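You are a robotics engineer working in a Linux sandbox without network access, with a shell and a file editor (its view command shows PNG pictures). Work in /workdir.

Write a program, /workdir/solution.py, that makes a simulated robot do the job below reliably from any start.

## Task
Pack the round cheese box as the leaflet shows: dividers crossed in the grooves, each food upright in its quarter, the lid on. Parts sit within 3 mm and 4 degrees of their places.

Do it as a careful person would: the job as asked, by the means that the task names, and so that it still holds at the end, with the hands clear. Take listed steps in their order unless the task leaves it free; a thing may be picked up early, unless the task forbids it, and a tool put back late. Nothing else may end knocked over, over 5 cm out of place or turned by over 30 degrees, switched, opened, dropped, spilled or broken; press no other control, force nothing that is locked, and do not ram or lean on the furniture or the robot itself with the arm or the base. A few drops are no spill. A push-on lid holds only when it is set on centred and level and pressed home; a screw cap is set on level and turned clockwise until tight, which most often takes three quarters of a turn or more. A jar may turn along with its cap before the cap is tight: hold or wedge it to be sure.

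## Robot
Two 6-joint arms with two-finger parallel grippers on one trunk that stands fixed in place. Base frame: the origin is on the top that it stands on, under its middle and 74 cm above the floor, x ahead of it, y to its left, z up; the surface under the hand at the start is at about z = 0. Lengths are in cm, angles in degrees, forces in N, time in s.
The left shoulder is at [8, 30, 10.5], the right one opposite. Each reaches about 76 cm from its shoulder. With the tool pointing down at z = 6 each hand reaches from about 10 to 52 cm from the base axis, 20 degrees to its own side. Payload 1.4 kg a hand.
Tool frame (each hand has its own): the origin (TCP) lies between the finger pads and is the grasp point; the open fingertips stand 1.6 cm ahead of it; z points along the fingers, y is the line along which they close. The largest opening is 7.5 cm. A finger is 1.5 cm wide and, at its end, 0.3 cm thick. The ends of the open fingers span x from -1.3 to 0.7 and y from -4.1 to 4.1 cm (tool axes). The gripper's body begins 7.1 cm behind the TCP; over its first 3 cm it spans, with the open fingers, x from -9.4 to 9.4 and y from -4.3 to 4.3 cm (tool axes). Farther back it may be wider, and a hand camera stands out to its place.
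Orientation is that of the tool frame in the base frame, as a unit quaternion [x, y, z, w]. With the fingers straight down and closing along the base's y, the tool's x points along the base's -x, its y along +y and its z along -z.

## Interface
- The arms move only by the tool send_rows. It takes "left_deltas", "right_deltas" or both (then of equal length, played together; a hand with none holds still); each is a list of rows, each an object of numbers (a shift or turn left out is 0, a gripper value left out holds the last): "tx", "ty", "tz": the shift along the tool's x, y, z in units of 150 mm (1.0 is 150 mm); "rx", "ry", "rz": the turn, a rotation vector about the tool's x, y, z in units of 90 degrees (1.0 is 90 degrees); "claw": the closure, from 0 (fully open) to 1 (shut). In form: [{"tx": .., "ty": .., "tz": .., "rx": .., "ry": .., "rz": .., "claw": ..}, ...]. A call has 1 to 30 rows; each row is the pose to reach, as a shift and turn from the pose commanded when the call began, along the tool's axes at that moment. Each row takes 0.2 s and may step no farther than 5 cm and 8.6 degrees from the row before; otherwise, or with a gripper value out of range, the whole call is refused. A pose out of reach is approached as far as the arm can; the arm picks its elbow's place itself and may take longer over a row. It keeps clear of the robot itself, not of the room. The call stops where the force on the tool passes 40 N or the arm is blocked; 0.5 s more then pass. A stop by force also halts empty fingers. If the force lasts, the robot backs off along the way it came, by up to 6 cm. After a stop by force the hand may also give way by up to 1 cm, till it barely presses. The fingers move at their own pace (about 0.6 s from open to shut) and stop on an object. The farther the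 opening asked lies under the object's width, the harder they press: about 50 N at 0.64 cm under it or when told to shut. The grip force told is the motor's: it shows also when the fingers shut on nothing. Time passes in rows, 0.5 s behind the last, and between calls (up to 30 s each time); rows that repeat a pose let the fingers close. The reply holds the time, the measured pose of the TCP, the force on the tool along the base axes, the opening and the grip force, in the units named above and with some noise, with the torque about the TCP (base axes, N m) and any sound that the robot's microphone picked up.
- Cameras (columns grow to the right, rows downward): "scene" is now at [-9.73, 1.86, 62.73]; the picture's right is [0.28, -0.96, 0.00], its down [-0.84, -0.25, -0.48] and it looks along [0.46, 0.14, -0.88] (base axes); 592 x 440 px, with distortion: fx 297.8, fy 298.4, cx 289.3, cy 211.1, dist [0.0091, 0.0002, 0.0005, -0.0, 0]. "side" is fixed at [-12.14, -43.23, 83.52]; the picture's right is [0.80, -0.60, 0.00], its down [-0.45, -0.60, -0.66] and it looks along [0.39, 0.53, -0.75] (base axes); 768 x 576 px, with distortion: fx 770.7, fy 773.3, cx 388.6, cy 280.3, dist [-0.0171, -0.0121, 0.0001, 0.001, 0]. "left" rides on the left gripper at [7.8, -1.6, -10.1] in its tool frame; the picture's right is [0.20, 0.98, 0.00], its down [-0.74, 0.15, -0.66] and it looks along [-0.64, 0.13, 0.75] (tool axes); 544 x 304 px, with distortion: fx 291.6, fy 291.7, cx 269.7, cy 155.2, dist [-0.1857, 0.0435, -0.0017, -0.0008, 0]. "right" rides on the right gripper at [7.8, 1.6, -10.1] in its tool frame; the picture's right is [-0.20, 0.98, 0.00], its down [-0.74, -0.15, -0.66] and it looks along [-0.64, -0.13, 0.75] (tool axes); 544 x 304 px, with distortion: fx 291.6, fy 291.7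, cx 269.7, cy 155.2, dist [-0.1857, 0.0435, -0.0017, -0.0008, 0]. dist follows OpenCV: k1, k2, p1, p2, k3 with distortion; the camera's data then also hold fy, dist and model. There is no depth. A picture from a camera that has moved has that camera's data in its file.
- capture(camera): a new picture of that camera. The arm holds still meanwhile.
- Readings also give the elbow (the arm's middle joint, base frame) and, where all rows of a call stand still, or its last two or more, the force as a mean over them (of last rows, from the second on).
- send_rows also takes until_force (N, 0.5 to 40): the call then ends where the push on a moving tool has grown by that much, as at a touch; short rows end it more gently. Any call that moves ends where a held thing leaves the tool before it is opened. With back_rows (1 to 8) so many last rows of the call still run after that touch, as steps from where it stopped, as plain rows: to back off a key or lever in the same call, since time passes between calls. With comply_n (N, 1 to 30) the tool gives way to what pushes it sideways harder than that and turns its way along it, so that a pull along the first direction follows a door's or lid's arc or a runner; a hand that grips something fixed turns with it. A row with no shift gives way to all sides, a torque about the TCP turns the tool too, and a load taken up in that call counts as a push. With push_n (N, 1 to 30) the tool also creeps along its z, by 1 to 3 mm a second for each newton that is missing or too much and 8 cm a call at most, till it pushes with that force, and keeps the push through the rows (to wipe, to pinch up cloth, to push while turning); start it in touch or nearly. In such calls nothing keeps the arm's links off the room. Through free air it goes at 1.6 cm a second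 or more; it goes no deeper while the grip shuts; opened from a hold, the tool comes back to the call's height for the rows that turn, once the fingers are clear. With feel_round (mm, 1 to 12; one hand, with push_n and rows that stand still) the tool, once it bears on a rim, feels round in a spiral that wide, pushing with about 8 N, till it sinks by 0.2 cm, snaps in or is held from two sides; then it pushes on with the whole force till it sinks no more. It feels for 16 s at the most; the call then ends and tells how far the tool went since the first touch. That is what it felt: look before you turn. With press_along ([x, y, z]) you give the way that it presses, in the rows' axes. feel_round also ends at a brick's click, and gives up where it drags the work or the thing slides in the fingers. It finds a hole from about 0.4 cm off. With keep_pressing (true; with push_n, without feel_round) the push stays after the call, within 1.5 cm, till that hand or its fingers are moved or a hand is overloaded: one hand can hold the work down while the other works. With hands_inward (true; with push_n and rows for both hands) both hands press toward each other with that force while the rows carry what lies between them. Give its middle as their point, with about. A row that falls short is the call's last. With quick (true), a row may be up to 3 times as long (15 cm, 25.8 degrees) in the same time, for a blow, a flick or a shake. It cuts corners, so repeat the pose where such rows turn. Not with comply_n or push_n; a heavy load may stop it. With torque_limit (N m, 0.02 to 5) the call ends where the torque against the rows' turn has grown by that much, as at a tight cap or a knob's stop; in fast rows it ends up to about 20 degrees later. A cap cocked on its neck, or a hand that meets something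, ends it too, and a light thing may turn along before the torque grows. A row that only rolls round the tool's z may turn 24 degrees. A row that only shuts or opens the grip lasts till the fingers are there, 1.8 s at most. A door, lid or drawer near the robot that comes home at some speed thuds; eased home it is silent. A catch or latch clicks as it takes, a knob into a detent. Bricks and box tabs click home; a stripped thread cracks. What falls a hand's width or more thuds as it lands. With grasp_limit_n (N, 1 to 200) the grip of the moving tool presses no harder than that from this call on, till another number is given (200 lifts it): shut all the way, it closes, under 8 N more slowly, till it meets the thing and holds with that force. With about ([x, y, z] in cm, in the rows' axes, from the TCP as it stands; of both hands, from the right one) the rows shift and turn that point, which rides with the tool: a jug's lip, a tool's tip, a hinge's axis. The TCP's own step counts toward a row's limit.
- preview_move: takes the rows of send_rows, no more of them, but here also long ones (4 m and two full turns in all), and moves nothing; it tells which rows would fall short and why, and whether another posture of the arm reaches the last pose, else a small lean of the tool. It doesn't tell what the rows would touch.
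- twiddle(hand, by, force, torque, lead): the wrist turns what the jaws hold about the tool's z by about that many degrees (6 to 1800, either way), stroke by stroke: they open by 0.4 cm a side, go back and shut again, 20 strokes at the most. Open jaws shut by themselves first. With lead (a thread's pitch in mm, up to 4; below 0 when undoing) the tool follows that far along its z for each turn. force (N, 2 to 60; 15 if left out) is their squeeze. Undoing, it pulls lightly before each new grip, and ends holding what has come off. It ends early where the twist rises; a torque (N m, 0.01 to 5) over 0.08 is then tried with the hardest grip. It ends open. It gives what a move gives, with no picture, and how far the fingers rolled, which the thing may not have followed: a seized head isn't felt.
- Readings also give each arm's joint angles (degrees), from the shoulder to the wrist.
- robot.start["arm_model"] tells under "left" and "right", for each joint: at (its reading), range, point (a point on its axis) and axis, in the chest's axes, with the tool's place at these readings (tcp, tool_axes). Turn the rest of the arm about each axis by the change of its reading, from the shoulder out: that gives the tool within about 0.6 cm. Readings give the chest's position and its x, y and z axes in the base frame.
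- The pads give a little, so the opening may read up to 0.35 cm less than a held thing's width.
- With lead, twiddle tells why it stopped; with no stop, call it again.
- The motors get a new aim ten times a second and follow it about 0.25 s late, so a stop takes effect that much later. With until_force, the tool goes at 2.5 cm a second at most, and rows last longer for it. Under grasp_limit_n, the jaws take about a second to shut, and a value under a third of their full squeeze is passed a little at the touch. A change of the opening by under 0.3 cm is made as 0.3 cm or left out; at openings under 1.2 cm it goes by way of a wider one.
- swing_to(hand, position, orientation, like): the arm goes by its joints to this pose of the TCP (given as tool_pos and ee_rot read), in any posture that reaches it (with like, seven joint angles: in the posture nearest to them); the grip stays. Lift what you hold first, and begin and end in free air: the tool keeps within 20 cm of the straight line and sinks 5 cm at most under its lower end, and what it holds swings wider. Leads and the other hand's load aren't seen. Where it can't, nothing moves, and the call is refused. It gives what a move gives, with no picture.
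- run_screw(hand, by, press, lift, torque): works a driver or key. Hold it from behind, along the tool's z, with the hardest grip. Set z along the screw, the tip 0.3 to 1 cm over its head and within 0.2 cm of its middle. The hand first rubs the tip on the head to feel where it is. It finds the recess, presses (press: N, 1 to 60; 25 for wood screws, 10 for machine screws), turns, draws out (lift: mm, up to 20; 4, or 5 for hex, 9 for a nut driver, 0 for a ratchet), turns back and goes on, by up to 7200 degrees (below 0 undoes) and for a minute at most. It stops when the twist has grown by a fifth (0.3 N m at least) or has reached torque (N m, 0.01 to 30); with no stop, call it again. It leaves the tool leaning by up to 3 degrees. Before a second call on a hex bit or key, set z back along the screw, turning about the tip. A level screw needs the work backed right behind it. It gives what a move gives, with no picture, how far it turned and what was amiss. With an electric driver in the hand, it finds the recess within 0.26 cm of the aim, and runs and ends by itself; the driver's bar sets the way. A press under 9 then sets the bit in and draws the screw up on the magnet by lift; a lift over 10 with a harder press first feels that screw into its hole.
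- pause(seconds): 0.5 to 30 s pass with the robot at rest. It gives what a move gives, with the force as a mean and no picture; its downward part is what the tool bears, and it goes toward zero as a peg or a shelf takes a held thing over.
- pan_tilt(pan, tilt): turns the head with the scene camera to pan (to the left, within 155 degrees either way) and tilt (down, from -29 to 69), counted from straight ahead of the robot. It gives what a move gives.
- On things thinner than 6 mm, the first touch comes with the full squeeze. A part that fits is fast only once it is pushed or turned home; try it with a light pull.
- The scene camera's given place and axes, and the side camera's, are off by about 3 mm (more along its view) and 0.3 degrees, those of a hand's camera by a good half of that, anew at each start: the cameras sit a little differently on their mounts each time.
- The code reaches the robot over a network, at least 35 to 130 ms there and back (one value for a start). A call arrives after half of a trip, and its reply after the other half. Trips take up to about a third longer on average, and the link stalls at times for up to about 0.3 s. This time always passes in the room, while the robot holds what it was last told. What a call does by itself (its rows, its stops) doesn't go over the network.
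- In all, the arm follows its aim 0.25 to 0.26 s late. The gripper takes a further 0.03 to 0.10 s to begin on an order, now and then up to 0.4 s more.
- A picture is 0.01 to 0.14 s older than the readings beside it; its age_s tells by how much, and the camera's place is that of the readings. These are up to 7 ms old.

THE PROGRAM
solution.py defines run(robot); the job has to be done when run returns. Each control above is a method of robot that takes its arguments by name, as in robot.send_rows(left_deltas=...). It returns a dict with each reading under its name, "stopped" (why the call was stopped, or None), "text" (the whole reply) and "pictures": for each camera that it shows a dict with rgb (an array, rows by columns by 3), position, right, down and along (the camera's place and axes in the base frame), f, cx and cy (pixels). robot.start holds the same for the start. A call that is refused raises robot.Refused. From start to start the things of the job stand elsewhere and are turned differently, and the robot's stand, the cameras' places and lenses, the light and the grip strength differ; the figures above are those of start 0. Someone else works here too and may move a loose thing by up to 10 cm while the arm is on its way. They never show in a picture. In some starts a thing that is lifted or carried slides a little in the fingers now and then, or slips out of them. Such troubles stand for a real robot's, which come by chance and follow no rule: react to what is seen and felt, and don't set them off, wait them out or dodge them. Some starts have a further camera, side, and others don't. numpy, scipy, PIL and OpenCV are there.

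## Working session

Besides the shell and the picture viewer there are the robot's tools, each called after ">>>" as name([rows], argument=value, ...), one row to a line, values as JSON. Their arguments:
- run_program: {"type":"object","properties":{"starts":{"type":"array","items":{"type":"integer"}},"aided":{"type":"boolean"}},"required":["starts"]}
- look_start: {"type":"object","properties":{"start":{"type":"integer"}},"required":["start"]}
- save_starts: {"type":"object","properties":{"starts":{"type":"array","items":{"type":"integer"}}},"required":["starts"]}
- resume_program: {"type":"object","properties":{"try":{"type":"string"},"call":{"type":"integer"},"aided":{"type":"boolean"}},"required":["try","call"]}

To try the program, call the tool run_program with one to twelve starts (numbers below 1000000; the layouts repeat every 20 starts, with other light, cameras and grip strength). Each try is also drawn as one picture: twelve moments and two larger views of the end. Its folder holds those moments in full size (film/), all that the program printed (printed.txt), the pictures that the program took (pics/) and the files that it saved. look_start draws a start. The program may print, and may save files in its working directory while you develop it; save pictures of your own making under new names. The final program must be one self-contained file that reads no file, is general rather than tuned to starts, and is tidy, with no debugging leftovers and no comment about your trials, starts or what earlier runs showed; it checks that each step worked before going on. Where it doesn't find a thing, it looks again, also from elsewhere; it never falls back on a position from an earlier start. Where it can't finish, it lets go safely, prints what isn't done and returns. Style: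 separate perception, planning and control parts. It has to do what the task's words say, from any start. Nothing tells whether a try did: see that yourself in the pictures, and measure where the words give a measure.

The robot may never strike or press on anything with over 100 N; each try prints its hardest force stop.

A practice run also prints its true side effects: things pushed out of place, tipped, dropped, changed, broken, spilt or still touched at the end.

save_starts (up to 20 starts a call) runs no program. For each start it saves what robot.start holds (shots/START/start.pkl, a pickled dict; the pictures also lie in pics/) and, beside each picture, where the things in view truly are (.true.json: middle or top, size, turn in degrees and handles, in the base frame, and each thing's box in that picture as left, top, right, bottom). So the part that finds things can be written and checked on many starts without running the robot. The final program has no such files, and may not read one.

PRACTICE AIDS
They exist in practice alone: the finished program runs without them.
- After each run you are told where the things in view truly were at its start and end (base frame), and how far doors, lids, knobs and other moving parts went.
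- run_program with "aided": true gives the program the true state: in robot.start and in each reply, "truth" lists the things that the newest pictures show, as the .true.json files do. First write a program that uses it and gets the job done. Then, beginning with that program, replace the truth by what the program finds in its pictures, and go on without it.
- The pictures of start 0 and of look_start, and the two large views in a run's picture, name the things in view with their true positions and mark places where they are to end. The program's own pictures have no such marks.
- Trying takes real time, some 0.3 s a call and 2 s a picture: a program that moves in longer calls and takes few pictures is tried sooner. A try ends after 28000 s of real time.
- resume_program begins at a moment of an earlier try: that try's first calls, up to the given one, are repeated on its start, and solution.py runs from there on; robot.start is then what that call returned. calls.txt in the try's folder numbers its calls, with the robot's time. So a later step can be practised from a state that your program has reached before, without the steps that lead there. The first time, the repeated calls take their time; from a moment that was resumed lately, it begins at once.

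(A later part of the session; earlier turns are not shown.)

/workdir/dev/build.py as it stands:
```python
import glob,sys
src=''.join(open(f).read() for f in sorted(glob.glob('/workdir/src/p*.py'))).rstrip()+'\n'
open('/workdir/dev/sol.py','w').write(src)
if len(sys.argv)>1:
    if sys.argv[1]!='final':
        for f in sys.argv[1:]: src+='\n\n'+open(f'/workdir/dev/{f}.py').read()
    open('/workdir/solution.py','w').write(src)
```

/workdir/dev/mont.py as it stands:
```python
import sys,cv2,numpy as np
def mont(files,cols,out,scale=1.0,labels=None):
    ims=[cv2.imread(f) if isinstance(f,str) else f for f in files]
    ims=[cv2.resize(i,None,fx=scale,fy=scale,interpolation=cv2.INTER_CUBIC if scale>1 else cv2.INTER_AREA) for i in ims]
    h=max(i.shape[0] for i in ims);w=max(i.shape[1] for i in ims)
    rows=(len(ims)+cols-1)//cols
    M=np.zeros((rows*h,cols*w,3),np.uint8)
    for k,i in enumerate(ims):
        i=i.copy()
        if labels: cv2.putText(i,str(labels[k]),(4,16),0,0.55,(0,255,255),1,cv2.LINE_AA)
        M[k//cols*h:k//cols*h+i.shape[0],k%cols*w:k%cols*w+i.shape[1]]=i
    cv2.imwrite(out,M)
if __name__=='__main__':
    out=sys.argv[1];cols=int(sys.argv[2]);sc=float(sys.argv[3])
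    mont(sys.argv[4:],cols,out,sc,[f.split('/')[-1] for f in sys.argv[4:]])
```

View /workdir/runs/042_start309/film.png

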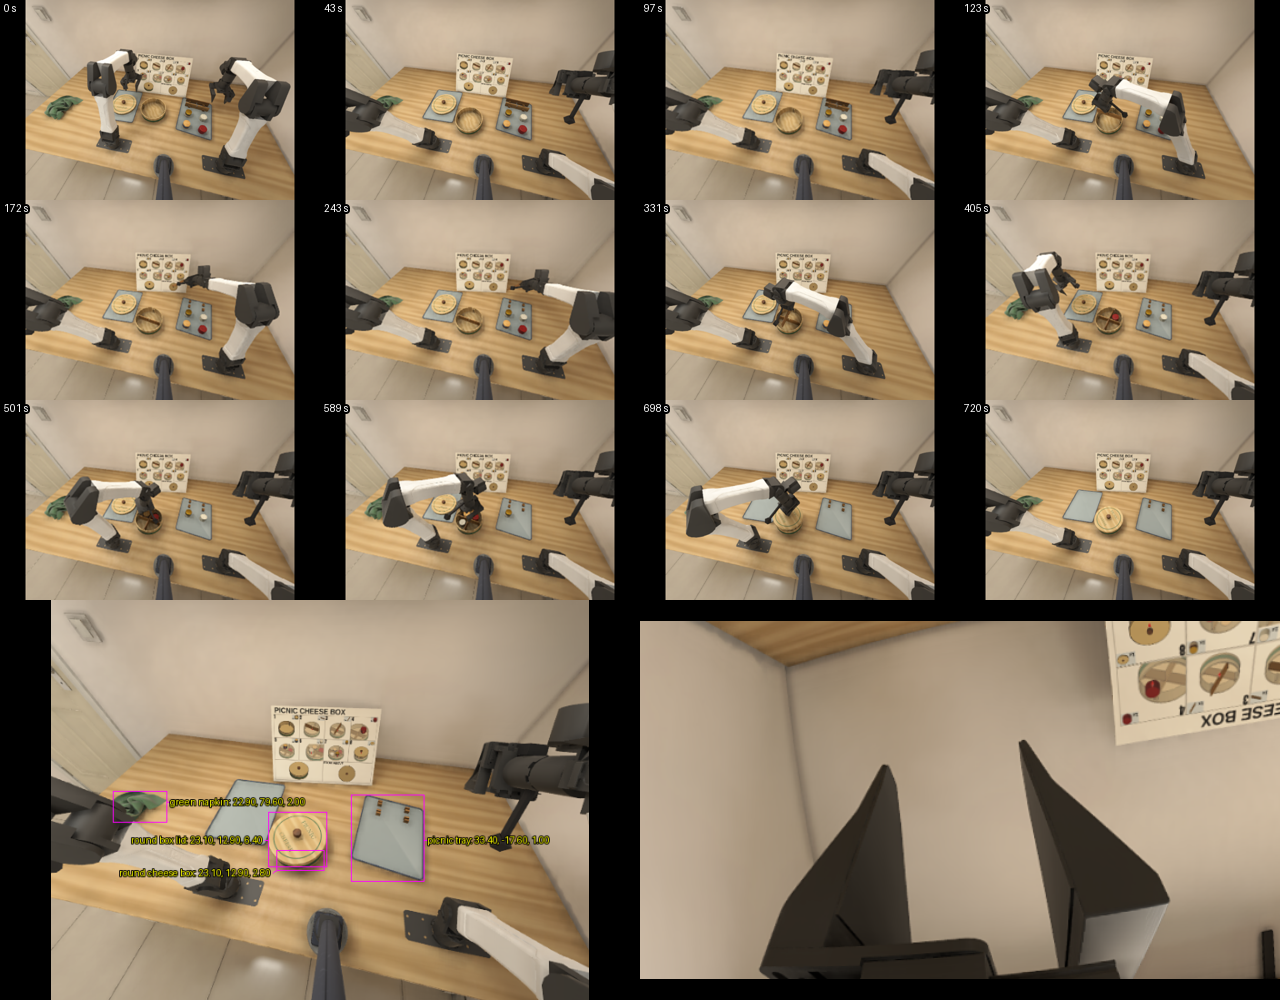

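```bash
cd /workdir; sed -n '/^# Planning/,/^# Control/p' solution.py
```

```text
# Planning
# ======================================================================================

HEADROOM = 1.4     # of a hand over the things
SAG = 1.4          # by which what it carries may slide down
JOINT_MARGIN = 4
TUCKED = np.array([-30, 85, 80, 0])  # the middle four joints of an arm that is drawn in and up
STEEPEST_GRIP = 55  # from the vertical
STAND_OFF = 7  # from which one hand comes in to take a part from the other
LET_GO = 1.4   # by which that other then opens
SHOVE = 3.3    # how far a divider is pushed along when it lies too close to something

Grasp = namedtuple("Grasp", "hand grip turn kind score")  # kind is the Grips that grip is one of


def other_hand(hand):
    return HANDS[hand == HANDS[0]]


def mast_distance(points):
    """The head's mast stands at the origin and leans back."""
    return np.minimum(drum_distance(points, 7.0, 0, 11),
                      drum_distance(points + np.multiply.outer(points[..., 2], 0.1 * X), 4.0, 0, 70))


def lowest(thing, T):
    return apply(T, thing.hull())[..., 2].min()


def blend(count):
    """Fractions of a move, easing in and out; the largest step is about 1.5 / count."""
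    s = np.arange(1, count + 1) / count
    return s * s * (3 - 2 * s)


def straight(start, end, step):
    """Poses along a straight line, no more than step apart."""
    move = untwist(invert(start) @ end)
    count = int(1.5 * max(np.linalg.norm(move[:3]) / step, np.linalg.norm(move[3:]) / 4)) + 1
    return start @ twist(np.outer(blend(count), move))


class Planner:
    """Chooses poses and routes for the hands, from the belief."""

    def __init__(self, belief):
        self.belief, self.linkages = belief, belief.linkages
        self.random = np.random.default_rng(0)
        self.variety = 0.0  # how freely it departs from the best choice, which may have failed before

    def rest_pose(self, hand):
        """Out of the other arm's way and of the head's view, without swinging out to the right."""
        yaw, reach, height, pitch = (108, 40, 15, 20) if hand == "left" else (0, 24, 30, 50)
        return tool_pose(self.linkages[hand].base + reach * level(yaw) + height * Z, yaw, pitch)

    def nearest_hand(self, point):
        return min(HANDS, key=lambda hand: np.linalg.norm(point - self.linkages[hand].base))

    def free_height(self, laden=False):
        """The height above which nothing is in the way."""
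        belief = self.belief
        tops = [apply(belief.place(thing), thing.hull())[:, 2].max() for thing in belief.things()
                if isinstance(thing, Part) and belief.carrier[thing] not in HANDS]
        return max([Box.height, *tops]) + HEADROOM + SAG * laden

    def distance(self, points, ignore=()):
        belief = self.belief
        return np.minimum.reduce([belief.distance(points, ignore), mast_distance(points),
                                  points[..., 1] - belief.table_end - 2,
                                  *(fixture.distance(points) for fixture in belief.trays + belief.racks)])

    def arm_gap(self, hand, T, other_pose, fingers=finger_edges(MAX_OPENING)[::9]):
        return ball_gap(*self.linkages[hand].balls(T, fingers),
                        *self.linkages[other_hand(hand)].balls(other_pose, fingers))

    def clearance(self, hand, T, opening, ignore=()):
        """The least gap from the arm, its foot left out, to the things that it doesn't hold."""
        centres, radii = self.linkages[hand].balls(T, finger_edges(opening))
        return (self.distance(centres[..., 1:, :], [*ignore, self.belief.load(hand)]) - radii[1:]).min(-1)

    def freedom(self, hand, T):
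        """Positive where the arm can take the true pose T; 1 or more where it can with ease."""
        linkage, reading = self.linkages[hand], self.belief.reading_for(hand, T, rounds=1)
        return np.minimum((linkage.slack(reading) - JOINT_MARGIN) / 12, linkage.self_gap(reading) / 2)

    def strain(self, hand, T):
        """How far the wrist is turned from straight, where the arm is known best."""
        angles = self.linkages[hand].solve(T)[0]
        return np.abs(angles[..., 5]) / 300 + np.abs(angles[..., 4]) / 100

    def opening(self, hand, T, part, width):
        """How wide to open round the part at the tool pose T, sharing the room with its surroundings."""
        plays = np.linspace(*part.play, 8)
        gaps = np.minimum.accumulate([self.clearance(hand, T, width + play, [part]) for play in plays])
        return width + plays[np.minimum(plays / 2, gaps + 0.05).argmax()]

    def rate(self, hand, part, place, grips, width):
        """How well the hand can grip or release the part at the place, in each of its turns; -inf if not."""
        T = place @ part.turns() @ grips[..., None, :, :]
        lifted = raised(T, Box.height + HEADROOM + SAG - lowest(part, place))
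        freedom = np.minimum(self.freedom(hand, T), self.freedom(hand, lifted))
        score = np.full(freedom.shape, -np.inf)
        able = (freedom > 0) & (-T[..., 2, 2] > np.cos(np.radians(STEEPEST_GRIP)))
        if able.any():
            T = T[able]
            gap = self.clearance(hand, T, width + part.play[0], [part])
            between = np.outer(np.linspace(-0.5, 0.5, 30) * (width + 1), Y) + TIP / 2
            shut = self.distance(apply(T, np.vstack([finger_edges(width + 0.1)[::3], between])), [part]).min(-1)
            apart = self.arm_gap(hand, np.array([T, lifted[able]]), self.rest_pose(other_hand(hand))).min(0)
            rating = (2 * np.minimum(gap / 0.5, 1) + 0.5 * np.minimum(gap, 1.5) + np.minimum(freedom[able], 1)
                      - self.strain(hand, T) + self.variety * self.random.random(len(T)))
            score[able] = np.where((np.minimum(gap, shut) > -0.1) & (apart > 2.5), rating, -np.inf)
        return score

    def best_grasp(self, part, start, kinds, onward):
        """The best grip of these kinds with either hand, or None; onward(hand) rates what is to follow."""
        options = []
        for hand, grips in product(HANDS, kinds):
            scores = grips.merits[:, None] + self.rate(hand, part, start, grips.poses, grips.width) + onward(hand)
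            k, turn = np.unravel_index(scores.argmax(), scores.shape)
            if np.isfinite(scores[k, turn]):
                options.append(Grasp(hand, grips.poses[k], part.turns()[turn], grips, scores[k, turn]))
        return max(options, default=None, key=lambda grasp: grasp.score)

    def grasp(self, part, start, goal):
        """The best way to take the part from the start to the goal with one grip, or None."""
        grips = part.grips()
        return self.best_grasp(part, start, [grips],
                               lambda hand: self.rate(hand, part, goal, grips.poses, grips.width).max(1)[:, None])

    def rescue(self, part, goal):
        """The best way to pick the part up at all, or None; rather with the hand that is far from the goal."""
        start, last = self.belief.place(part), self.nearest_hand(goal[:3, 3])
        kinds = [part.grips(), *(part.rescue_grips() if tilt_of(start) > 30 else ())]
        return self.best_grasp(part, start, kinds, lambda hand: 1.5 * (hand != last))

    def shove(self, divider):
        """The touch from which to push a lying divider along, towards more room and easier reach; or None."""
        start = self.belief.place(divider)
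        hulls = apply(start @ divider.turns() @ pose(p=-SHOVE * X), divider.hull())
        hulls[..., 2] = np.maximum(hulls[..., 2], 0.8)
        room = np.minimum(self.distance(hulls, [divider]), 1)
        reach = np.min([np.linalg.norm(hulls.mean(1) - self.linkages[hand].base, axis=1) for hand in HANDS], 0)
        prospects = 2 * room.min(1) + 2 * room.mean(1) - np.abs(reach - 30) / 5
        return self.best_grasp(divider, start, [divider.touches()], lambda hand: prospects)

    def turn_for(self, part, goal):
        """The best of its equal turns in which to bring the held part to the goal, or None."""
        hand = self.belief.carrier[part]
        scores = self.rate(hand, part, goal, self.belief.relative(hand, part), self.belief.opening[hand])
        return part.turns()[scores.argmax()] if np.isfinite(scores.max()) else None

    def relay(self, part, goal, origin, spots):
        """Where to stand the held part for another grip to take it on: where it came from, or on a spot; or None."""
        ring = spots[:, None] + 2 * Z + np.vstack([spokes(12) * (part.radius + 1), spokes(6) * part.radius / 2])
        spots = spots[self.distance(ring, [part]).min(1) > 1.5]
        reach = np.max([np.linalg.norm(spots - self.linkages[hand].base, axis=1) for hand in HANDS], 0)
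        places = list(pose(p=spots[np.argsort(reach)][:40:5]))
        if tilt_of(origin) < 1 and origin[2, 3] < Box.floor:
            places.insert(0, origin)
        return next((place for place in places
                     if self.turn_for(part, place) is not None and self.grasp(part, place, goal)), None)

    def hand_gap(self, hand, T, opening):
        """How far the hand keeps from the other one, shut or letting go, when it is at T in that one's tool frame."""
        other = other_hand(hand)
        gaps = [ball_gap(*self.linkages[hand].housing(T), *self.linkages[other].housing(np.eye(4))) - 2]
        for span in self.belief.opening[other] + np.array([0, LET_GO]):
            gaps += [finger_distance(apply(T, finger_edges(opening)), span).min(-1),
                     finger_distance(apply(invert(T), finger_edges(span)), opening).min(-1)]
        return np.minimum.reduce(gaps)

    def meeting_room(self, giver, offers, takes):
        """Positive where the giver can hold its load out at the offer, and the other hand come in to the take."""
        taker, load = other_hand(giver), self.belief.load(giver)
        low = apply(offers @ self.belief.relative(load, giver), load.hull())[..., 2].min(-1)
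        margins = [low - self.free_height(laden=True), self.arm_gap(taker, offers @ takes, offers, NO_POINTS) - 2.2]
        for hand, T in ((giver, offers), (taker, offers @ takes)):
            centres, radii = self.linkages[hand].balls(T)
            margins += [2 * self.freedom(hand, T) - 1, 2 * self.freedom(hand, T @ pose(p=-STAND_OFF * Z)) - 1,
                        (self.distance(centres[:, 1:], [load]) - radii[1:]).min(-1) - 2.2]
        return np.minimum.reduce(margins)

    def best_meeting(self, giver, takes, merits):
        """The best offer and the index of its take, by sampling ever closer round the best so far; or None."""
        count, random = 1500, self.random
        spots = random.uniform((20, -12, 11), (44, 12, 24), (count, 3))
        yaw, pitch, roll = random.uniform((-110, -20, -100), (110, 70, 100), (count, 3)).T
        offers = tool_pose(spots, heading(spots - self.linkages[giver].base) + yaw, pitch, roll)
        choice = random.integers(len(takes), size=count)
        for spread in (1, 0.8, 0.6, 0.45, 0.3, 0.2, 0):
            room = self.meeting_room(giver, offers, takes[choice])
            strain = self.strain(giver, offers) + self.strain(other_hand(giver), offers @ takes[choice])
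            scores = 8 * np.minimum(room, 0.2) + np.minimum(room, 1.5) + merits[choice] - strain - offers[:, 2, 3] / 10
            best = np.argsort(-scores)[:60]
            offers, choice, room = offers[np.tile(best, 20)], choice[np.tile(best, 20)], room[best[0]]
            offers[60:] = offers[60:] @ twist(spread * random.normal(0, (3, 3, 3, 18, 18, 18), (1140, 6)))
            choice[700:] = random.integers(len(takes), size=500)
        return (offers[0], choice[0]) if room > 0 else None

    def meeting(self, part, goal):
        """Where to hold out the part, and the grasp with which the other hand takes it on towards the goal."""
        giver, turns = self.belief.carrier[part], part.turns()
        taker = other_hand(giver)
        for rescuing, grips in enumerate([part.grips(), *part.rescue_grips()]):
            takes = self.belief.relative(part, giver) @ turns @ grips.poses[:, None]
            gap = self.hand_gap(taker, takes, grips.width + part.play[1])
            onward = self.rate(taker, part, goal, grips.poses, grips.width).max(1)
            if rescuing or part.stands:
                onward = np.maximum(onward, -2)
            merits = (grips.merits + onward)[:, None] + 2 * np.minimum(gap, 1.2)
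            able = (gap > 0.3) & np.isfinite(merits)
            found = able.any() and self.best_meeting(giver, takes[able], merits[able])
            if found:
                k, turn = np.argwhere(able)[found[1]]
                return found[0], Grasp(taker, grips.poses[k], turns[turn], grips, merits[k, turn])
        raise Setback(f"the {part.name} can't be brought to its place")

    def viewpoint(self, hand, target, distance, turn, pitch):
        """A tool pose whose camera sees the target beside the fingers, as near to the wish as may be; or None.

        turn is the wished heading of the view, counted from that of the target from the arm's base.
        The other hand is left room to come down.
        """
        linkage = self.linkages[hand]
        yaw = heading(target - linkage.base) + turn
        yaws, pitches, distances = grid(yaw + np.arange(-100.0, 101, 10), pitch + np.arange(-15.0, 21, 5),
                                        distance * np.array([0.9, 1, 1.12, 1.25, 1.4]))
        T = tool_pose((0, 0, 0), yaws, pitches)
        camera = T @ linkage.mount
        T[:, :3, 3] = target - camera[:, :3, 3] - distances[:, None] * (camera[:, :3, :3] @ unit(Z - 0.24 * Y))
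        cost = (np.abs(yaws - yaw) / 40 + np.abs(pitches - pitch) / 20 + 4 * np.abs(distances / distance - 1)
                + self.variety * self.random.random(len(T)))
        able = (self.freedom(hand, T) > 0.4) & (T[:, 2, 3] > self.free_height() + TIP[2])
        T, cost = T[able], cost[able]
        links, sizes = linkage.links(T)
        share = np.linspace(0.1, 1, 7)
        sight = (T @ linkage.mount)[:, None, :3, 3] * (1 - share[:, None]) + np.outer(share, target)
        other_poses = raised(self.belief.tool(other_hand(hand)), np.array([[0], [-4], [-8]]))
        able = ((self.clearance(hand, T, MAX_OPENING) > 1.5) & (self.arm_gap(hand, T, other_poses).min(0) > 3.5)
                & (ball_gap(sight, share * distance / 4, links[:, Linkage.UPPER_ARM], sizes[Linkage.UPPER_ARM]) > 0))
        return T[able][cost[able].argmin()] if able.any() else None

    def shortfall(self, hand, readings):
        """By how much a path keeps less room than it should; near its ends, it only has to gain room."""
        belief, linkage, load = self.belief, self.linkages[hand], self.belief.load(hand)
        T = belief.tool(hand, reading=readings)
        margins = [self.clearance(hand, T, belief.opening[hand]) - 1.2,
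                   self.arm_gap(hand, T, belief.tool(other_hand(hand))) - 3,
                   (linkage.slack(readings) - JOINT_MARGIN) / 3, 2 * (linkage.self_gap(readings) - 0.5)]
        if load:
            hull = apply(T @ belief.relative(load, hand), load.hull())
            margins.append(self.distance(hull, [load]).min(-1) - 1.2 - SAG)
        gain = 0.1 * np.r_[0, np.linalg.norm(np.diff(T[:, :3, 3], axis=0), axis=1).cumsum()]
        return sum((np.minimum(np.minimum(m[0] + gain, m[-1] + gain[-1] - gain), 0) - m).max().clip(0) for m in margins)

    def route(self, hand, start, end, step):
        """Poses to command from the start to the end: the joints turn evenly, with the least detour that is clear."""
        linkage, samples = self.linkages[hand], np.linspace(0, 1, 31)
        turns = linkage.solve(end)[0] - linkage.solve(start)[0]
        halfway = linkage.turned(start, turns / 2)
        sizes = np.r_[0, np.geomspace(1.5, 16, 60)][:, None]
        shifts = sizes * unit(self.random.standard_normal((len(sizes), 3)) + 1.5 * Z)
        angles = linkage.solve(halfway)[0]
        tucks = np.outer(np.linspace(0.3, 1.3, 6), np.r_[0, TUCKED - angles[1:5], 0])
        swerves = np.vstack([linkage.solve(pose(p=shifts) @ halfway)[0] - angles, tucks])

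        def path(s, detour):
            return linkage.turned(start, np.outer(s, turns) + np.sin(np.pi * np.outer(s, (1, 2))) @ detour)

        def candidates():
            """Simple swerves, the mildest first; failing those, ever new changes to the best so far."""
            yield from (np.array([swerve, 0 * swerve]) for swerve in np.roll(swerves, -int(15 * self.variety), 0))
            for _ in range(200):
                if least > 0.6:
                    yield best + self.random.normal(0, 8, best.shape)

        least, best = np.inf, None
        for detour in candidates():
            short = self.shortfall(hand, path(samples, detour))
            if short < least - 0.1:
                least, best = short, detour
            if least < 0.15:
                break
        if least > 1.2:
            raise NoRoute(f"there is no clear route for the {hand} hand")
        T = path(samples, best)
        moves = np.linalg.norm(untwist(invert(T[:-1]) @ T[1:]).reshape(-1, 2, 3), axis=-1)
        return path(blend(int(1.5 * len(moves) * (moves / (step, 7)).max()) + 2), best)


# ======================================================================================
# Control
```

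```bash
cd /workdir/dev; cat rp.py; sed -n 1,80p replay.py; cat harness.py | head -120
```

```text
"state(run, call): job (with the CURRENT code's classes) just before that call, and the log"
import pickle,os,numpy as np,sol
class Stop(BaseException): pass
def _raw(run,upto):
    log=pickle.load(open(f'/workdir/runs/{run}/log.pkl','rb'))
    src=open(f'/workdir/runs/{run}/solution.py').read();code=src.split('# ---------------- dev harness')[0]
    ns={'_L':lambda *a:0,'_sn':lambda t:t.name,'_v':lambda *a:'','_Dev':type('D',(),{'log':log})};exec(code,ns)
    if "open('log.pkl','wb'))" in src: exec(src.split("open('log.pkl','wb'))")[1],ns)
    class R:
        start=log[0][2];i=0
        class Refused(Exception): pass
        def __getattr__(s,n):
            def g(**k):
                if R.i+1>=upto or R.i+1>=len(log): raise Stop
                R.i+=1;assert log[R.i][0]==n,(R.i,n,log[R.i][0]);return log[R.i][2]
            return g
    ns['print']=lambda *a:0
    job=ns['_Dev'].job=ns['Job'](R())
    try: job.run()
    except Stop: pass
    return job,log
def state(run,call):
    fn=f'/tmp/st_{run}_{call}.pkl'
    if not os.path.exists(fn):
        job,log=_raw(run,call)
        for o in [job,job.belief,job.vision,job.planner,job.box,job.leaflet,*job.parts,*job.arms.values(),*job.belief.linkages.values(),*getattr(job.belief,"trays",[]),*getattr(job.belief,"racks",[])]:
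            o.__class__=getattr(sol,type(o).__name__)
            if hasattr(o,'robot'): o.robot=None
        pickle.dump((job,log[call][2]),open(fn,'wb'))
    job,o=pickle.load(open(fn,'rb'))
    for old,new in zip(job.parts,sol.leaflet_steps()): vars(old).update(vars(new))
    return job,o
def draw(view,B,V,thing,rgb,name=None,im=None):
    import cv2
    im=cv2.resize(rgb[...,::-1],None,fx=1.5,fy=1.5,interpolation=cv2.INTER_CUBIC) if im is None else im
    e=V.search(view,thing);q=view.project(e.expected,e.model(e.expected)[0][:,:3])
    for a in q[view.shows(q)]: cv2.circle(im,tuple(np.round((a+.5)*1.5-.5).astype(int)),1,(255,0,255),-1)
    if name: cv2.imwrite(name,im)
    return im
"replay(run, upto, hook): re-run the run's own solution on its log; returns (module namespace, job)"
import pickle,os,numpy as np
class Stop(BaseException): pass
def replay(run,upto,hook=None,src=None):
    log=pickle.load(open(f'/workdir/runs/{run}/log.pkl','rb'))
    ns={};code=open(src or f'/workdir/runs/{run}/solution.py').read().split('# ---------------- dev harness')[0];exec(code,ns)
    class R:
        start=log[0][2];i=0
        class Refused(Exception): pass
        def __getattr__(s,n):
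            def g(**k):
                if hook: hook(R.i,ns,job,log)
                if R.i>=upto or R.i+1>=len(log): raise Stop
                R.i+=1;assert log[R.i][0]==n,(R.i,n,log[R.i][0]);return log[R.i][2]
            return g
    job=ns['Job'](R())
    try: job.run()
    except Stop: pass
    return ns,job,log
# ---------------- dev harness (not part of the final program)
import pickle, time, traceback, functools
TN={'box':'round cheese box','divider with its notch up':'notched divider A','divider with its notch down':'notched divider B','cheddar':'waxed cheddar truckle','crackers':'cracker stack','goat cheese':'herb goat cheese','jar':'fig chutney jar','lid':'round box lid','leaflet':'picnic cheese box leaflet'}
def _sn(t): return {'divider with its notch up':'A','divider with its notch down':'B','goat cheese':'goat'}.get(t.name,t.name)
def _v(a,d=2): return '['+' '.join('%.*f'%(d,x) for x in a)+']'
def _T(T):
    return _v(T[:3,3])+'y%.1f p%.1f r%.1f'%tool_angles(T)
class _Dev:
    f=None;log=[];job=None;npic=0;im=None;truth={};depth=0;t=0;ncall=0
def _L(*a):
    print(' '*_Dev.depth+' '.join(map(str,a)),file=_Dev.f,flush=True)
class _Robot:
    def __init__(s,r):
        s.r=r;s.start=r.start;s.Refused=r.Refused;_Dev.log.append(('start',{},r.start));s.note(r.start)
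    def note(s,o):
        _Dev.t=o.get('time',_Dev.t)
        if o.get('truth'):
            for x in o['truth']['things'] if isinstance(o['truth'],dict) else o['truth']:
                n=x['name']
                if n=='notched divider': n+=' A' if x['tilt']<90 else ' B'
                _Dev.truth[n]=x
    def __getattr__(s,n):
        f=getattr(s.r,n)
        def g(**k):
            _Dev.ncall+=1
            try: o=f(**k)
            except s.Refused as e:
                _L('REFUSED',n,e);raise
            _Dev.log.append((n,k,o));s.note(o)
            if n=='send_rows':
                h='left' if 'left_deltas' in k else 'right';rows=k[h+'_deltas']
                extra=[l for l in o['text'].split('\n') if any(w in l for w in ('sound','heard','reach','short','thud','click'))]
                _L('#%d t%.0f'%(_Dev.ncall,o['time']),h[0],len(rows),'rows',{a:b for a,b in k.items() if 'deltas' not in a} or '',rows[0].get('claw',''),'rd',_T(read_tool(o,h)),'F',_v(o[h+'_wrist_force'],0),'w',o[h+'_grip_width'],o[h+'_finger_force'],o['stopped'] or '',extra or '')
            return o
        return g
def _flush():
    if _Dev.im is not None: cv2.imwrite('v%03d.jpg'%_Dev.npic,_Dev.im,[1,92]);_Dev.im=None
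def _wrap(cls,name,after=None):
    f=getattr(cls,name)
    @functools.wraps(f)
    def g(s,*a,**k):
        _L('>',name,*[_sn(x) if isinstance(x,Thing) else x if isinstance(x,(str,float,int)) else _T(x) if getattr(x,'shape',0)==(4,4) else '%s %s'%(x.hand,_T(x.grip)) if isinstance(x,Grasp) else '' for x in a])
        _Dev.depth+=1
        try: r=f(s,*a,**k)
        except Setback as e:
            if not hasattr(e,'told'): e.told=1;_L('SETBACK',e)
            raise
        finally: _Dev.depth-=1
        if after: after(s,r,*a)
        return r
    setattr(cls,name,g)
_view=Vision.view
def _view2(s,c,p):
    _flush();_Dev.npic+=1;v=_view(s,c,p);im=p['rgb'][...,::-1].copy();im[v.free==0]=im[v.free==0]//4*3
    _Dev.im=cv2.resize(im,None,fx=1.5,fy=1.5,interpolation=cv2.INTER_CUBIC);_L('PIC',_Dev.npic,c,'#%d'%_Dev.ncall);return v
Vision.view=_view2
_run=Search.run
def _run2(s,*a):
    _Dev.fit=(s,_run(s,*a));return _Dev.fit[1]
Search.run=_run2
def _true(t):
    x=_Dev.truth.get(TN[t.name])
    return x and (np.array(x['centre']),x['yaw'],x['tilt'])
def _rel(t):
    j=_Dev.job;B=j.belief
    if j.box not in B.carrier or t is j.leaflet or t not in B.carrier: return ''
    T=B.relative(t,j.box) if t is not j.box else B.place(t);c=apply(T,Z[None]*t.height/2)[0];s='est %s tilt%.1f'%(_v(c),tilt_of(T))+(' yaw%.1f'%heading(T[:,0]) if t.symmetry or t is j.box else '')
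    a,b=_true(t),_true(j.box)
    if a and b:
        if t is j.box: s+=' TRUE %s yaw%s'%(_v(a[0],1),a[1])
        else: s+=' err %s tilt%s'%(_v(c-(a[0]-b[0]*(1,1,0))@B.place(j.box)[:3,:3]),a[2])
    return s
_obs=Vision.observe
def _obs2(s,view,thing,doubt=np.zeros(6)):
    _Dev.fit=(None,None);r=_obs(s,view,thing,doubt);se,f=_Dev.fit
    if f is not None:
        e=se.model(f.pose)[0];q=view.project(f.pose,e[:,:3]);q=q[view.shows(q)]
        for a in q: cv2.circle(_Dev.im,tuple(np.round((a+.5)*1.5-.5).astype(int)),0 if r else 1,(0,255,0) if r else (0,0,255),-1)
        off=untwist(invert(se.expected)@f.pose)
        if doubt.any() or not r: _L('  obs',_sn(thing),'ok' if r else 'FAIL','n%d q%.2f c%.2f'%(f.edges_seen,f.edges_found,f.colour),'off',_v(off[:3]),_v(off[3:],1),_rel(thing))
    elif doubt.any(): _L('  obs',_sn(thing),'out of view')
    return r
Vision.observe=_obs2
def _found(name,k):
    f=getattr(Vision,name)
    def g(s,*a):
        r=f(s,*a);thing=a[1];view=a[0]
        if r:
            e=s.search(view,thing);q=view.project(e.expected,e.model(e.expected)[0][:,:3])
            for a in q[view.shows(q)]: cv2.circle(_Dev.im,tuple(np.round((a+.5)*1.5-.5).astype(int)),0,(255,0,255),-1)
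        _L('  '+name.upper(),_sn(thing),r and _v(s.belief.middle(thing))+_v(s.belief.place(thing)[:3,2]),r and _rel(thing));return r
    setattr(Vision,name,g)
_found('discover',0);_found('adopt',0)
_lo=Vision.locate
def _lo2(s,views,part,spots):
    T=_lo(s,views,part,spots)
    _L('  LOCATE',_sn(part),T is not None and _v(part.middle(T))+_v(T[:3,2])+' %.2f'%s.agreement(views,part,T,np.eye(4),.04));return T
Vision.locate=_lo2
_rt=Planner.route
def _rt2(s,hand,a,b,step):
    t0=time.process_time();T=_rt(s,hand,a,b,step);sh=s.shortfall(hand,np.concatenate([a[None],T]))
    if sh>.15 or time.process_time()-t0>.4: _L('ROUTE short %.2f cpu %.1f'%(sh,time.process_time()-t0))
    return T
Planner.route=_rt2
for _n in ('travel','slide','open','close','push','back_off'): _wrap(Arm,_n)
_wrap(Arm,'settle',lambda s,r,T,*a:_L('  settled',_v(s.pose[:3,3]-T[:3,3]),_v(untwist(invert(T)@s.pose)[3:],1)))
for _n in [n for n in vars(Job) if callable(getattr(Job,n)) and n not in ('__init__','look','expect','middle','tool_over','goal','misfit','run','is_packed','rest','face','missing','stands_loose','fits','seat','turn_for','vantages','check_hold','lift','is_in_box','transfer','holder','is_held_well','lid_is_on','find','next_part','leeway','read','way_in')]:
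    _wrap(Job,_n,(lambda s,r,p,*a:(_L('PACKED',_sn(p),_v(s.misfit(p)),_rel(p)),_Dev.sum.append('%s %.2f/%.2f/%.1f'%(_sn(p)[:2],*s.misfit(p))))) if _n=='pack' else None)
def run(robot):
    _Dev.f=open('dev.txt','w');_Dev.log=[];_Dev.sum=[];_Dev.joint=[];_Dev.npic=_Dev.ncall=_Dev.depth=0;_Dev.truth={};t0=time.process_time()
    try:
        _Dev.job=Job(_Robot(robot));_Dev.job.run()
    except Exception:
        _L(traceback.format_exc());print(traceback.format_exc()[-120:])
    finally:
        _flush();B=_Dev.job.belief
        for k in B.slots:
            if isinstance(k,tuple): _L(k,_v(B.value(k,None)))
        print(' '.join(_Dev.sum),'t%.0f cpu%.0f pics%d calls%d'%(_Dev.t,time.process_time()-t0,_Dev.npic,_Dev.ncall))
        pickle.dump(_Dev.log,open('log.pkl','wb'))
```

```bash
cd /workdir/runs/042_start309; ls pics | grep png | tr '\n' ' '; grep capture calls.txt | awk '{printf "%s:%s ",$1,$2}'; cat ../../dev/mv.py; ls film
```

```text
000_left.png 000_right.png 000_scene.png 000_side.png 008_scene.png 011_right.png 012_right.png 014_right.png 017_scene.png 020_right.png 021_right.png 023_right.png 026_right.png 033_left.png 034_left.png 036_left.png 039_left.png 045_right.png 048_right.png 054_right.png 055_scene.png 058_right.png 059_scene.png 060_scene.png 061_scene.png 063_right.png 064_scene.png 069_right.png 070_scene.png 072_right.png 077_right.png 080_right.png 082_right.png 088_right.png 089_scene.png 093_right.png 097_left.png 099_left.png 108_left.png 109_scene.png 111_left.png 113_right.png 116_right.png 127_right.png 128_scene.png 130_right.png 134_left.png 136_left.png 144_left.png 145_scene.png 147_left.png 149_right.png 152_right.png 162_right.png 163_scene.png 165_right.png 166_scene.png 167_scene.png 169_right.png 170_scene.png 179_right.png 180_scene.png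 182_right.png 186_right.png 189_right.png 191_right.png 196_right.png 198_right.png 202_right.png 204_right.png 208_right.png 213_left.png 215_left.png 217_left.png 220_left.png 222_left.png 229_left.png 231_left.png 233_left.png 236_left.png 246_left.png 248_left.png 250_left.png 253_left.png 256_left.png 258_left.png 263_left.png 269_left.png 271_left.png 273_left.png 275_left.png 280_right.png 282_right.png 287_right.png 290_right.png 293_right.png 296_right.png 302_right.png 307_left.png 310_left.png 312_left.png 316_right.png 318_right.png 324_right.png 326_right.png 328_right.png 330_right.png 340_right.png 345_left.png 347_left.png 349_left.png 351_left.png 353_left.png 358_left.png 361_left.png 362_scene.png 364_left.png 365_scene.png 367_left.png 371_left.png 374_scene.png 6:15.9 8:32.2 9:32.8 11:36.1 13:42.7 15:49.5 16:50.0 18:53.4 20:58.6 24:76.4 25:77.0 27:80.5 29:86.1 33:101.8 35:105.7 40:114.8 41:115.6 43:122.0 44:122.7 45:123.2 46:123.7 48:125.8 49:126.5 54:132.0 55:132.8 57:136.6 61:143.7 63:148.7 65:153.4 70:161.8 71:162.5 74:172.3 77:183.7 79:187.7 87:202.2 88:202.6 90:206.9 92:211.3 94:216.6 103:243.4 104:243.7 106:250.9 109:262.9 111:266.0 118:280.6 119:281.1 121:286.5 123:291.1 125:296.0 134:322.6 135:322.9 137:330.0 138:330.9 139:331.2 141:333.4 142:334.3 151:344.1 152:345.0 154:348.6 158:356.0 160:363.9 162:365.8 167:374.8 169:381.8 172:384.9 174:387.9 178:392.4 182:410.1 184:415.2 186:419.9 188:427.6 190:429.6 197:440.1 199:446.2 201:448.3 203:451.4 213:462.4 215:465.1 217:470.4 219:475.3 222:487.4 224:489.2 229:496.6 234:502.4 236:505.0 238:510.2 240:515.2 244:533.0 246:535.0 251:543.6 254:551.6 257:554.8 259:558.0 265:564.6 270:583.5 272:588.9 274:594.2 278:613.6 280:615.5 285:624.4 287:629.7 289:631.9 291:635.1 301:646.1 305:663.6 307:669.1 309:674.6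 311:682.4 313:684.5 318:692.9 320:697.4 321:697.8 323:699.5 324:699.9 326:703.4 330:709.3 333:719.6 import sys
from mont import mont
run=sys.argv[1];ids=[]
for a in sys.argv[4:]:
    ids+=list(range(int(a.split('-')[0]),int(a.split('-')[-1])+1))
mont(['/workdir/runs/%s/v%03d.jpg'%(run,i) for i in ids],int(sys.argv[2]),'/workdir/dev/m0.png',float(sys.argv[3]),ids)
00_0s.png
01_43s.png
02_97s.png
03_123s.png
04_172s.png
05_243s.png
06_331s.png
07_405s.png
08_501s.png
09_589s.png
10_698s.png
11_720s.png
```

```bash
cd /workdir/dev; python - <<'E'
from mont import mont
n='082_right 088_right 089_scene 093_right 097_left 099_left 108_left 109_scene 111_left 113_right 116_right 127_right 130_right 134_left 144_left 145_scene 147_left 149_right 162_right 165_right'.split()
import cv2,numpy as np
ims=[]
for a in n:
    im=cv2.resize(cv2.imread('/workdir/runs/042_start309/pics/%s.png'%a),(360,220));cv2.putText(im,a,(4,16),0,.55,(0,255,255),2);ims.append(im)
cv2.imwrite('m0.png',np.vstack([np.hstack(ims[i:i+4]) for i in range(0,20,4)]))
E
```

```text
(no output)
```

View /workdir/dev/m0.png

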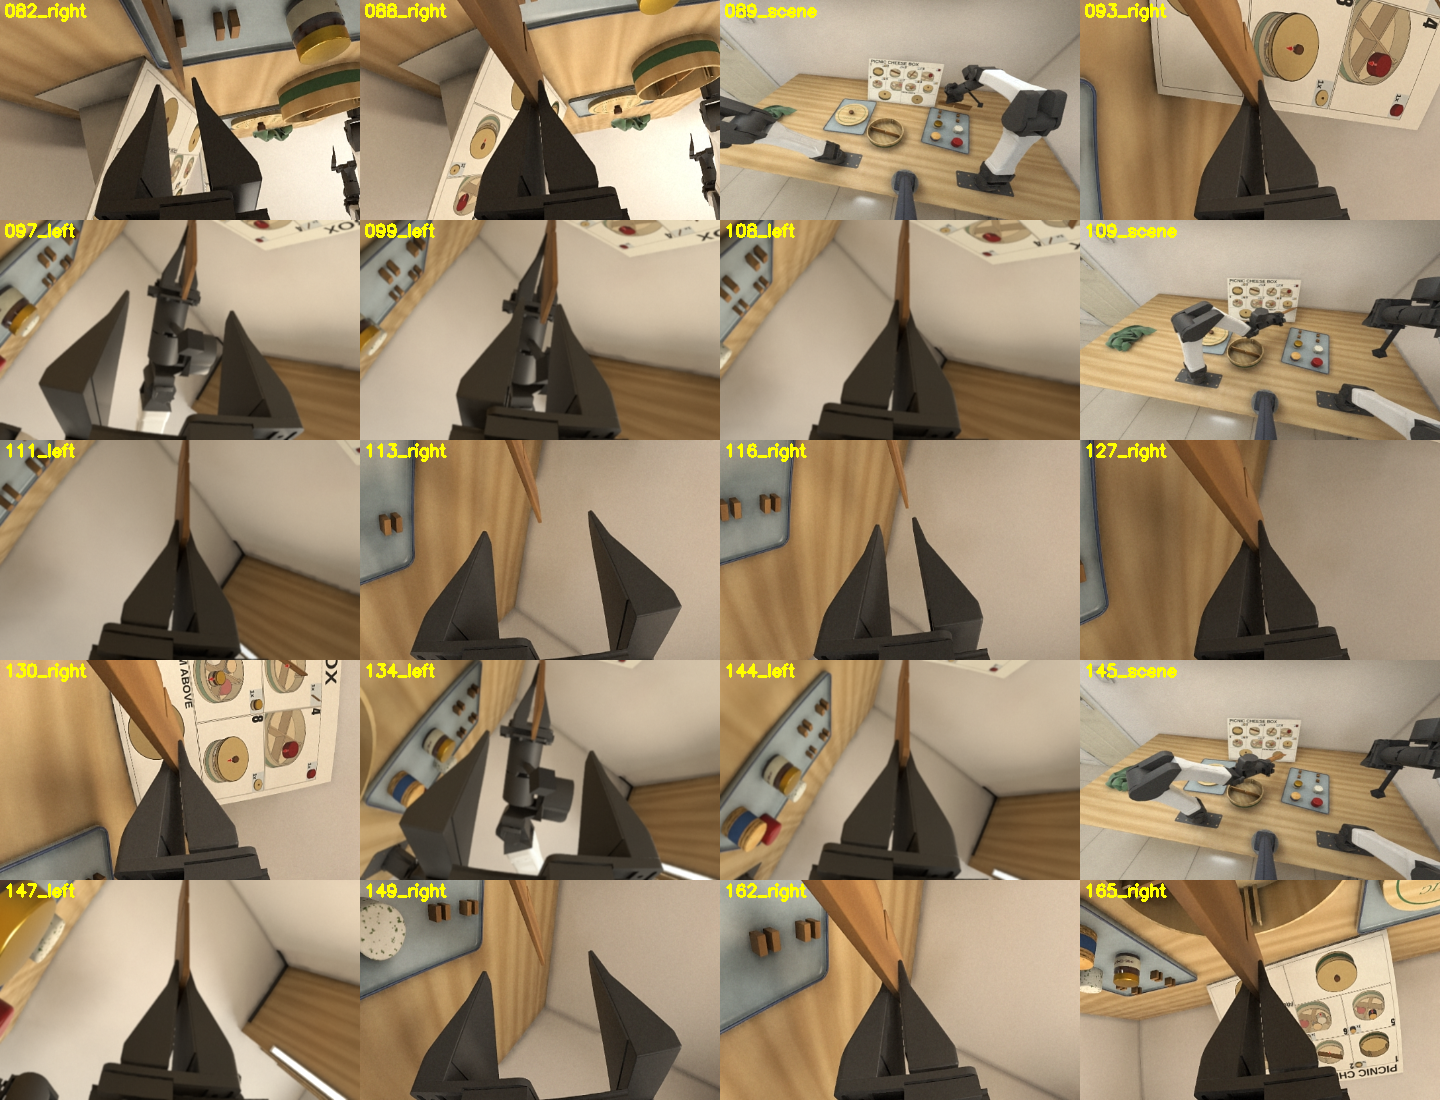

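```bash
cd /workdir/dev; python build.py; grep -n "PACKED\|> pick\|> pack " ../runs/041_start289/dev.txt | head; grep -n "^ *#" ../runs/041_start289/dev.txt | awk -F'#' 'NR%10==0{print $1, substr($2,1,12)}' | head -12; sed -n '/^class Belief/,/^class Vision/p' sol.py | grep -n "def " | head -60
```

```text
66: > pack A
67:  > pick A
153: PACKED A [0.00 -0.00 0.00] est [-0.00 0.00 2.70] tilt0.0 yaw0.0
154: > pack B
155:  > pick B
248: PACKED B [0.00 -0.00 0.00] est [-0.00 -0.00 2.70] tilt0.0 yaw90.0
250:  > pack cheddar
251:   > pick cheddar
315:  PACKED cheddar [0.11 0.01 0.00] est [3.16 3.33 2.36] tilt0.0
336:  > pack crackers
52:    15 t50 l 22 
90:      31 t88 r 1 r
149:      52 t117 r 12
212:        72 t148 r 2 
244:      85 t166 r 13
293:       101 t196 r 9
326:     114 t224 l 1
377:       131 t258 l 9
427:       147 t295 r 4
468:        162 t320 r 2
505:     175 t353 l 1
548:      190 t390 r 4
11:    def __init__(self, start, linkages):
31:    def supposing(self):
39:    def reset(self, key, sigma, mean=0.0):
47:    def loosen(self, key, sigma):
50:    def spread(self, thing, sigma):
60:    def unsettle(self, thing, sigma):
63:    def value(self, key, x):
66:    def note_reading(self, hand, reading):
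76:    def tool(self, hand, x=None, reading=None):
83:    def reading_for(self, hand, target, rounds=4):
90:    def camera(self, name, x=None):
95:    def place(self, item, x=None):
103:    def middle(self, thing):
106:    def relative(self, item, to, x=None):
109:    def seen_by(self, camera, thing):
113:    def things(self):
117:    def load(self, hand):
120:    def distance(self, points, ignore=()):
125:    def put(self, thing, T, sigma, carrier=None):
131:    def forget(self, thing):
140:    def hand_over(self, thing, carrier, sigma=np.zeros(6), turn=np.eye(4)):
149:    def linearise(self, function):
153:    def fuse(self, function, measured, information, pull=np.zeros(6), noise=np.zeros((6, 6))):
164:    def constrain(self, thing, to, measured, sigma, frame=np.eye(4)):
```

```bash
cd /workdir/dev; sed -n 150,175p ../runs/041_start289/dev.txt | cut -c1-140; sed -n '/^class Belief/,/def linearise/p' sol.py | sed -n 1,150p
```

```text
    PIC 23 right #53
      obs box ok n319 q0.84 c0.86 off [-0.09 0.03 0.28] [0.1 0.1 0.0] est [31.47 11.55 2.80] tilt0.1 yaw-99.5
      obs A ok n69 q0.88 c0.76 off [-0.11 -0.00 0.00] [0.5 0.9 -0.1] est [-0.04 -0.01 2.70] tilt0.4 yaw-0.3
 PACKED A [0.00 -0.00 0.00] est [-0.00 0.00 2.70] tilt0.0 yaw0.0
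 > pack B
  > pick B
   > take B right [-3.52 0.00 3.61]y0.0 p35.0 r0.0  4.818693821302725
    > travel [43.61 -22.98 8.81]y81.2 p35.0 r-0.0
     #54 t122 r 19 rows  0.0 rd [43.86 -22.48 9.30]y78.9 p37.3 r1.5 F [-2 1 0] w 7.49 0.1  
    PIC 24 right #55
      obs B ok n104 q0.93 c0.64 off [0.14 0.01 0.00] [0.1 -0.0 -0.2] est [28.54 17.64 2.64] tilt0.2 yaw-179.4
    > check_room  
       DISCOVER cheddar False False
       DISCOVER goat False False
    > slide [43.60 -22.98 7.00]y81.1 p35.0 r-0.0
     #56 t125 r 4 rows  0.6799999999999999 rd [44.02 -22.71 7.33]y79.3 p36.8 r0.6 F [4 0 0] w 2.38 0.1  
    PIC 25 right #57
      obs lid FAIL n20 q0.75 c0.23 off [-0.00 -0.01 0.01] [0.0 0.0 0.0] est [-23.30 -1.54 2.38] tilt0.1
      obs B ok n101 q0.71 c0.62 off [-0.01 -0.01 -0.00] [-0.0 -0.0 -0.0] est [28.54 17.66 2.65] tilt0.2 yaw-179.3
    > settle [43.61 -22.99 7.00]y81.1 p35.0 r-0.0 0.25
      settled [0.11 0.03 0.08] [0.3 0.1 -0.3]
    > slide [43.61 -22.99 3.99]y81.1 p35.0 r-0.0 0.8
     #58 t128 r 7 rows   rd [43.98 -22.59 4.40]y79.2 p37.0 r0.8 F [-0 -0 1] w 2.38 0.0  
    > settle [43.61 -22.99 3.99]y81.1 p35.0 r-0.0 0.13
      settled [0.06 0.03 0.10] [0.1 -0.1 -0.1]
    > close 0.4 40
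class Belief:
    """An extended Kalman filter over the things' poses and the errors of the arms and cameras.

    The arms' readings are off by degrees, so each picture of a thing also calibrates the arm
    that took it. A thing's pose is kept relative to its carrier: the table (None), the box or
    a hand. Methods that take x work on a stack of states, which gives their derivatives.
    """

    PLAY = np.array([0.08, 0.08, 0.1, 0.15, 0.25, 0.25])  # joint errors that change as the arm moves

    def __init__(self, start, linkages):
        self.linkages = linkages
        self.mean, self.cov, self.slots = np.zeros(0), np.zeros((0, 0)), {}
        self.carrier, self.anchor, self.lost, self.dropped = {}, {}, set(), set()
        self.seen_at = {}     # where each thing was last seen
        self.lost_along = {}  # points on the way from there to where it was missed, until it is held again
        self.trays, self.racks = [], []
        self.table_end = find_table_end(View("right", start["pictures"]["right"]))
        self.reading = {hand: read_tool(start, hand) for hand in HANDS}
        self.opening = {hand: start[hand + "_grip_width"] for hand in HANDS}
        self.head = read_camera(start["pictures"]["scene"])
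        self.reset("scene", [0.3, 0.3, 0.5, 0.3, 0.3, 0.3])
        for hand in HANDS:
            self.reset((hand, "offset"), [1, 1, 1.2, 2, 3, 3.5])
            self.reset((hand, "flex"), [0.01, 0.1, 0.15, 0.4, 0.6, 0.3], [0, 0.1, 0.2, 0.6, 1, 0.5])
            self.reset((hand, "play"), self.PLAY)
            self.reset((hand, "shift"), [1, 1, 1])
            self.reset((hand, "mount"), [0.17, 0.17, 0.2, 0.2, 0.2, 0.2])

    @contextmanager
    def supposing(self):
        """Whatever is changed within this block is undone at its end."""
        saved = {name: copy(value) for name, value in vars(self).items()}
        try:
            yield
        finally:
            vars(self).update(saved)

    def reset(self, key, sigma, mean=0.0):
        if key not in self.slots:
            self.slots[key] = slice(len(self.mean), len(self.mean) + len(sigma))
            self.mean, self.cov = np.pad(self.mean, (0, len(sigma))), np.pad(self.cov, (0, len(sigma)))
        slot = self.slots[key]
        self.mean[slot], self.cov[slot], self.cov[:, slot] = mean, 0, 0
        self.loosen(key, sigma)

    def loosen(self, key, sigma):
        self.cov[self.slots[key], self.slots[key]] += np.diag(np.square(sigma))

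    def spread(self, thing, sigma):
        """As a covariance in the thing's frame, errors given in the axes of its hand, or else in level axes."""
        T = self.place(thing)
        if self.carrier[thing] in HANDS:
            frame = invert(T) @ self.tool(self.carrier[thing])
        else:
            frame = invert(T) @ pose(p=thing.middle(T))
        root = untwist(frame @ twist(1e-3 * np.diag(sigma)) @ invert(frame)) / 1e-3
        return root.T @ root

    def unsettle(self, thing, sigma):
        self.cov[self.slots[thing], self.slots[thing]] += self.spread(thing, sigma)

    def value(self, key, x):
        return (self.mean if x is None else x)[..., self.slots[key]]

    def note_reading(self, hand, reading):
        step = untwist(invert(self.reading[hand]) @ reading)
        kept = np.exp(-(np.linalg.norm(step[:3]) + np.linalg.norm(step[3:]) / 3) / 12)
        slot = self.slots[hand, "play"]
        self.mean[slot] *= kept
        self.cov[slot] *= kept
        self.cov[:, slot] *= kept
        self.loosen((hand, "play"), self.PLAY * np.sqrt(1 - kept ** 2))
        self.reading[hand] = reading

    def tool(self, hand, x=None, reading=None):
        """The true pose of the tool."""
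        T = self.reading[hand] if reading is None else reading
        errors = (self.value((hand, "offset"), x) + self.value((hand, "play"), x)
                  + self.value((hand, "flex"), x) * self.linkages[hand].gravity(T))
        return pose(p=self.value((hand, "shift"), x)) @ self.linkages[hand].turned(T, errors)

    def reading_for(self, hand, target, rounds=4):
        """What the arm reads when its tool truly is at the target."""
        reading = target
        for _ in range(rounds):
            reading = reading @ invert(self.tool(hand, reading=reading)) @ target
        return reading

    def camera(self, name, x=None):
        if name == "scene":
            return self.head @ twist(self.value("scene", x))
        return self.tool(name, x) @ self.linkages[name].mount @ twist(self.value((name, "mount"), x))

    def place(self, item, x=None):
        """The true pose of the table (None), a hand or a thing."""
        if item is None:
            return np.eye(4)
        if item in HANDS:
            return self.tool(item, x)
        return self.place(self.carrier[item], x) @ self.anchor[item] @ twist(self.value(item, x))

    def middle(self, thing):
        return thing.middle(self.place(thing))

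    def relative(self, item, to, x=None):
        return invert(self.place(to, x)) @ self.place(item, x)

    def seen_by(self, camera, thing):
        """The thing's pose in the camera's frame, as a function of x."""
        return lambda x: invert(self.camera(camera, x)) @ self.place(thing, x)

    def things(self):
        """The things whose places are known."""
        return [thing for thing, carrier in self.carrier.items() if not {thing, carrier} & self.lost]

    def load(self, hand):
        return next((thing for thing in self.things() if self.carrier[thing] == hand), None)

    def distance(self, points, ignore=()):
        """From the points to the nearest thing, or to the table."""
        return np.minimum.reduce([points[..., 2] + 0.3] + [thing.distance(apply(invert(self.place(thing)), points))
                                                           for thing in self.things() if thing not in ignore])

    def put(self, thing, T, sigma, carrier=None):
        """Begin anew with the thing at the pose T on its carrier."""
        self.anchor[thing], self.carrier[thing] = T, carrier
        self.reset(thing, sigma)
        self.lost.discard(thing)

    def forget(self, thing):
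        """The thing, and so what it carries, has to be searched for."""
        if self.carrier.get(thing) in HANDS:
            self.hand_over(thing, None)
            self.dropped.add(thing)
        middle = self.middle(thing)
        self.lost_along.setdefault(thing, np.linspace(self.seen_at.get(thing, middle), middle, 8))
        self.lost.add(thing)

    def hand_over(self, thing, carrier, sigma=np.zeros(6), turn=np.eye(4)):
        """The thing moves with the carrier from now on; its frame is turned and then trusted to sigma."""
        anchor, J = self.linearise(lambda x: self.relative(thing, carrier, x) @ turn)
        change = np.eye(len(self.mean))
        change[self.slots[thing]] = J
        self.cov = change @ self.cov @ change.T
        self.carrier[thing], self.anchor[thing], self.mean[self.slots[thing]] = carrier, anchor, 0
        self.unsettle(thing, sigma)

    def linearise(self, function):
```

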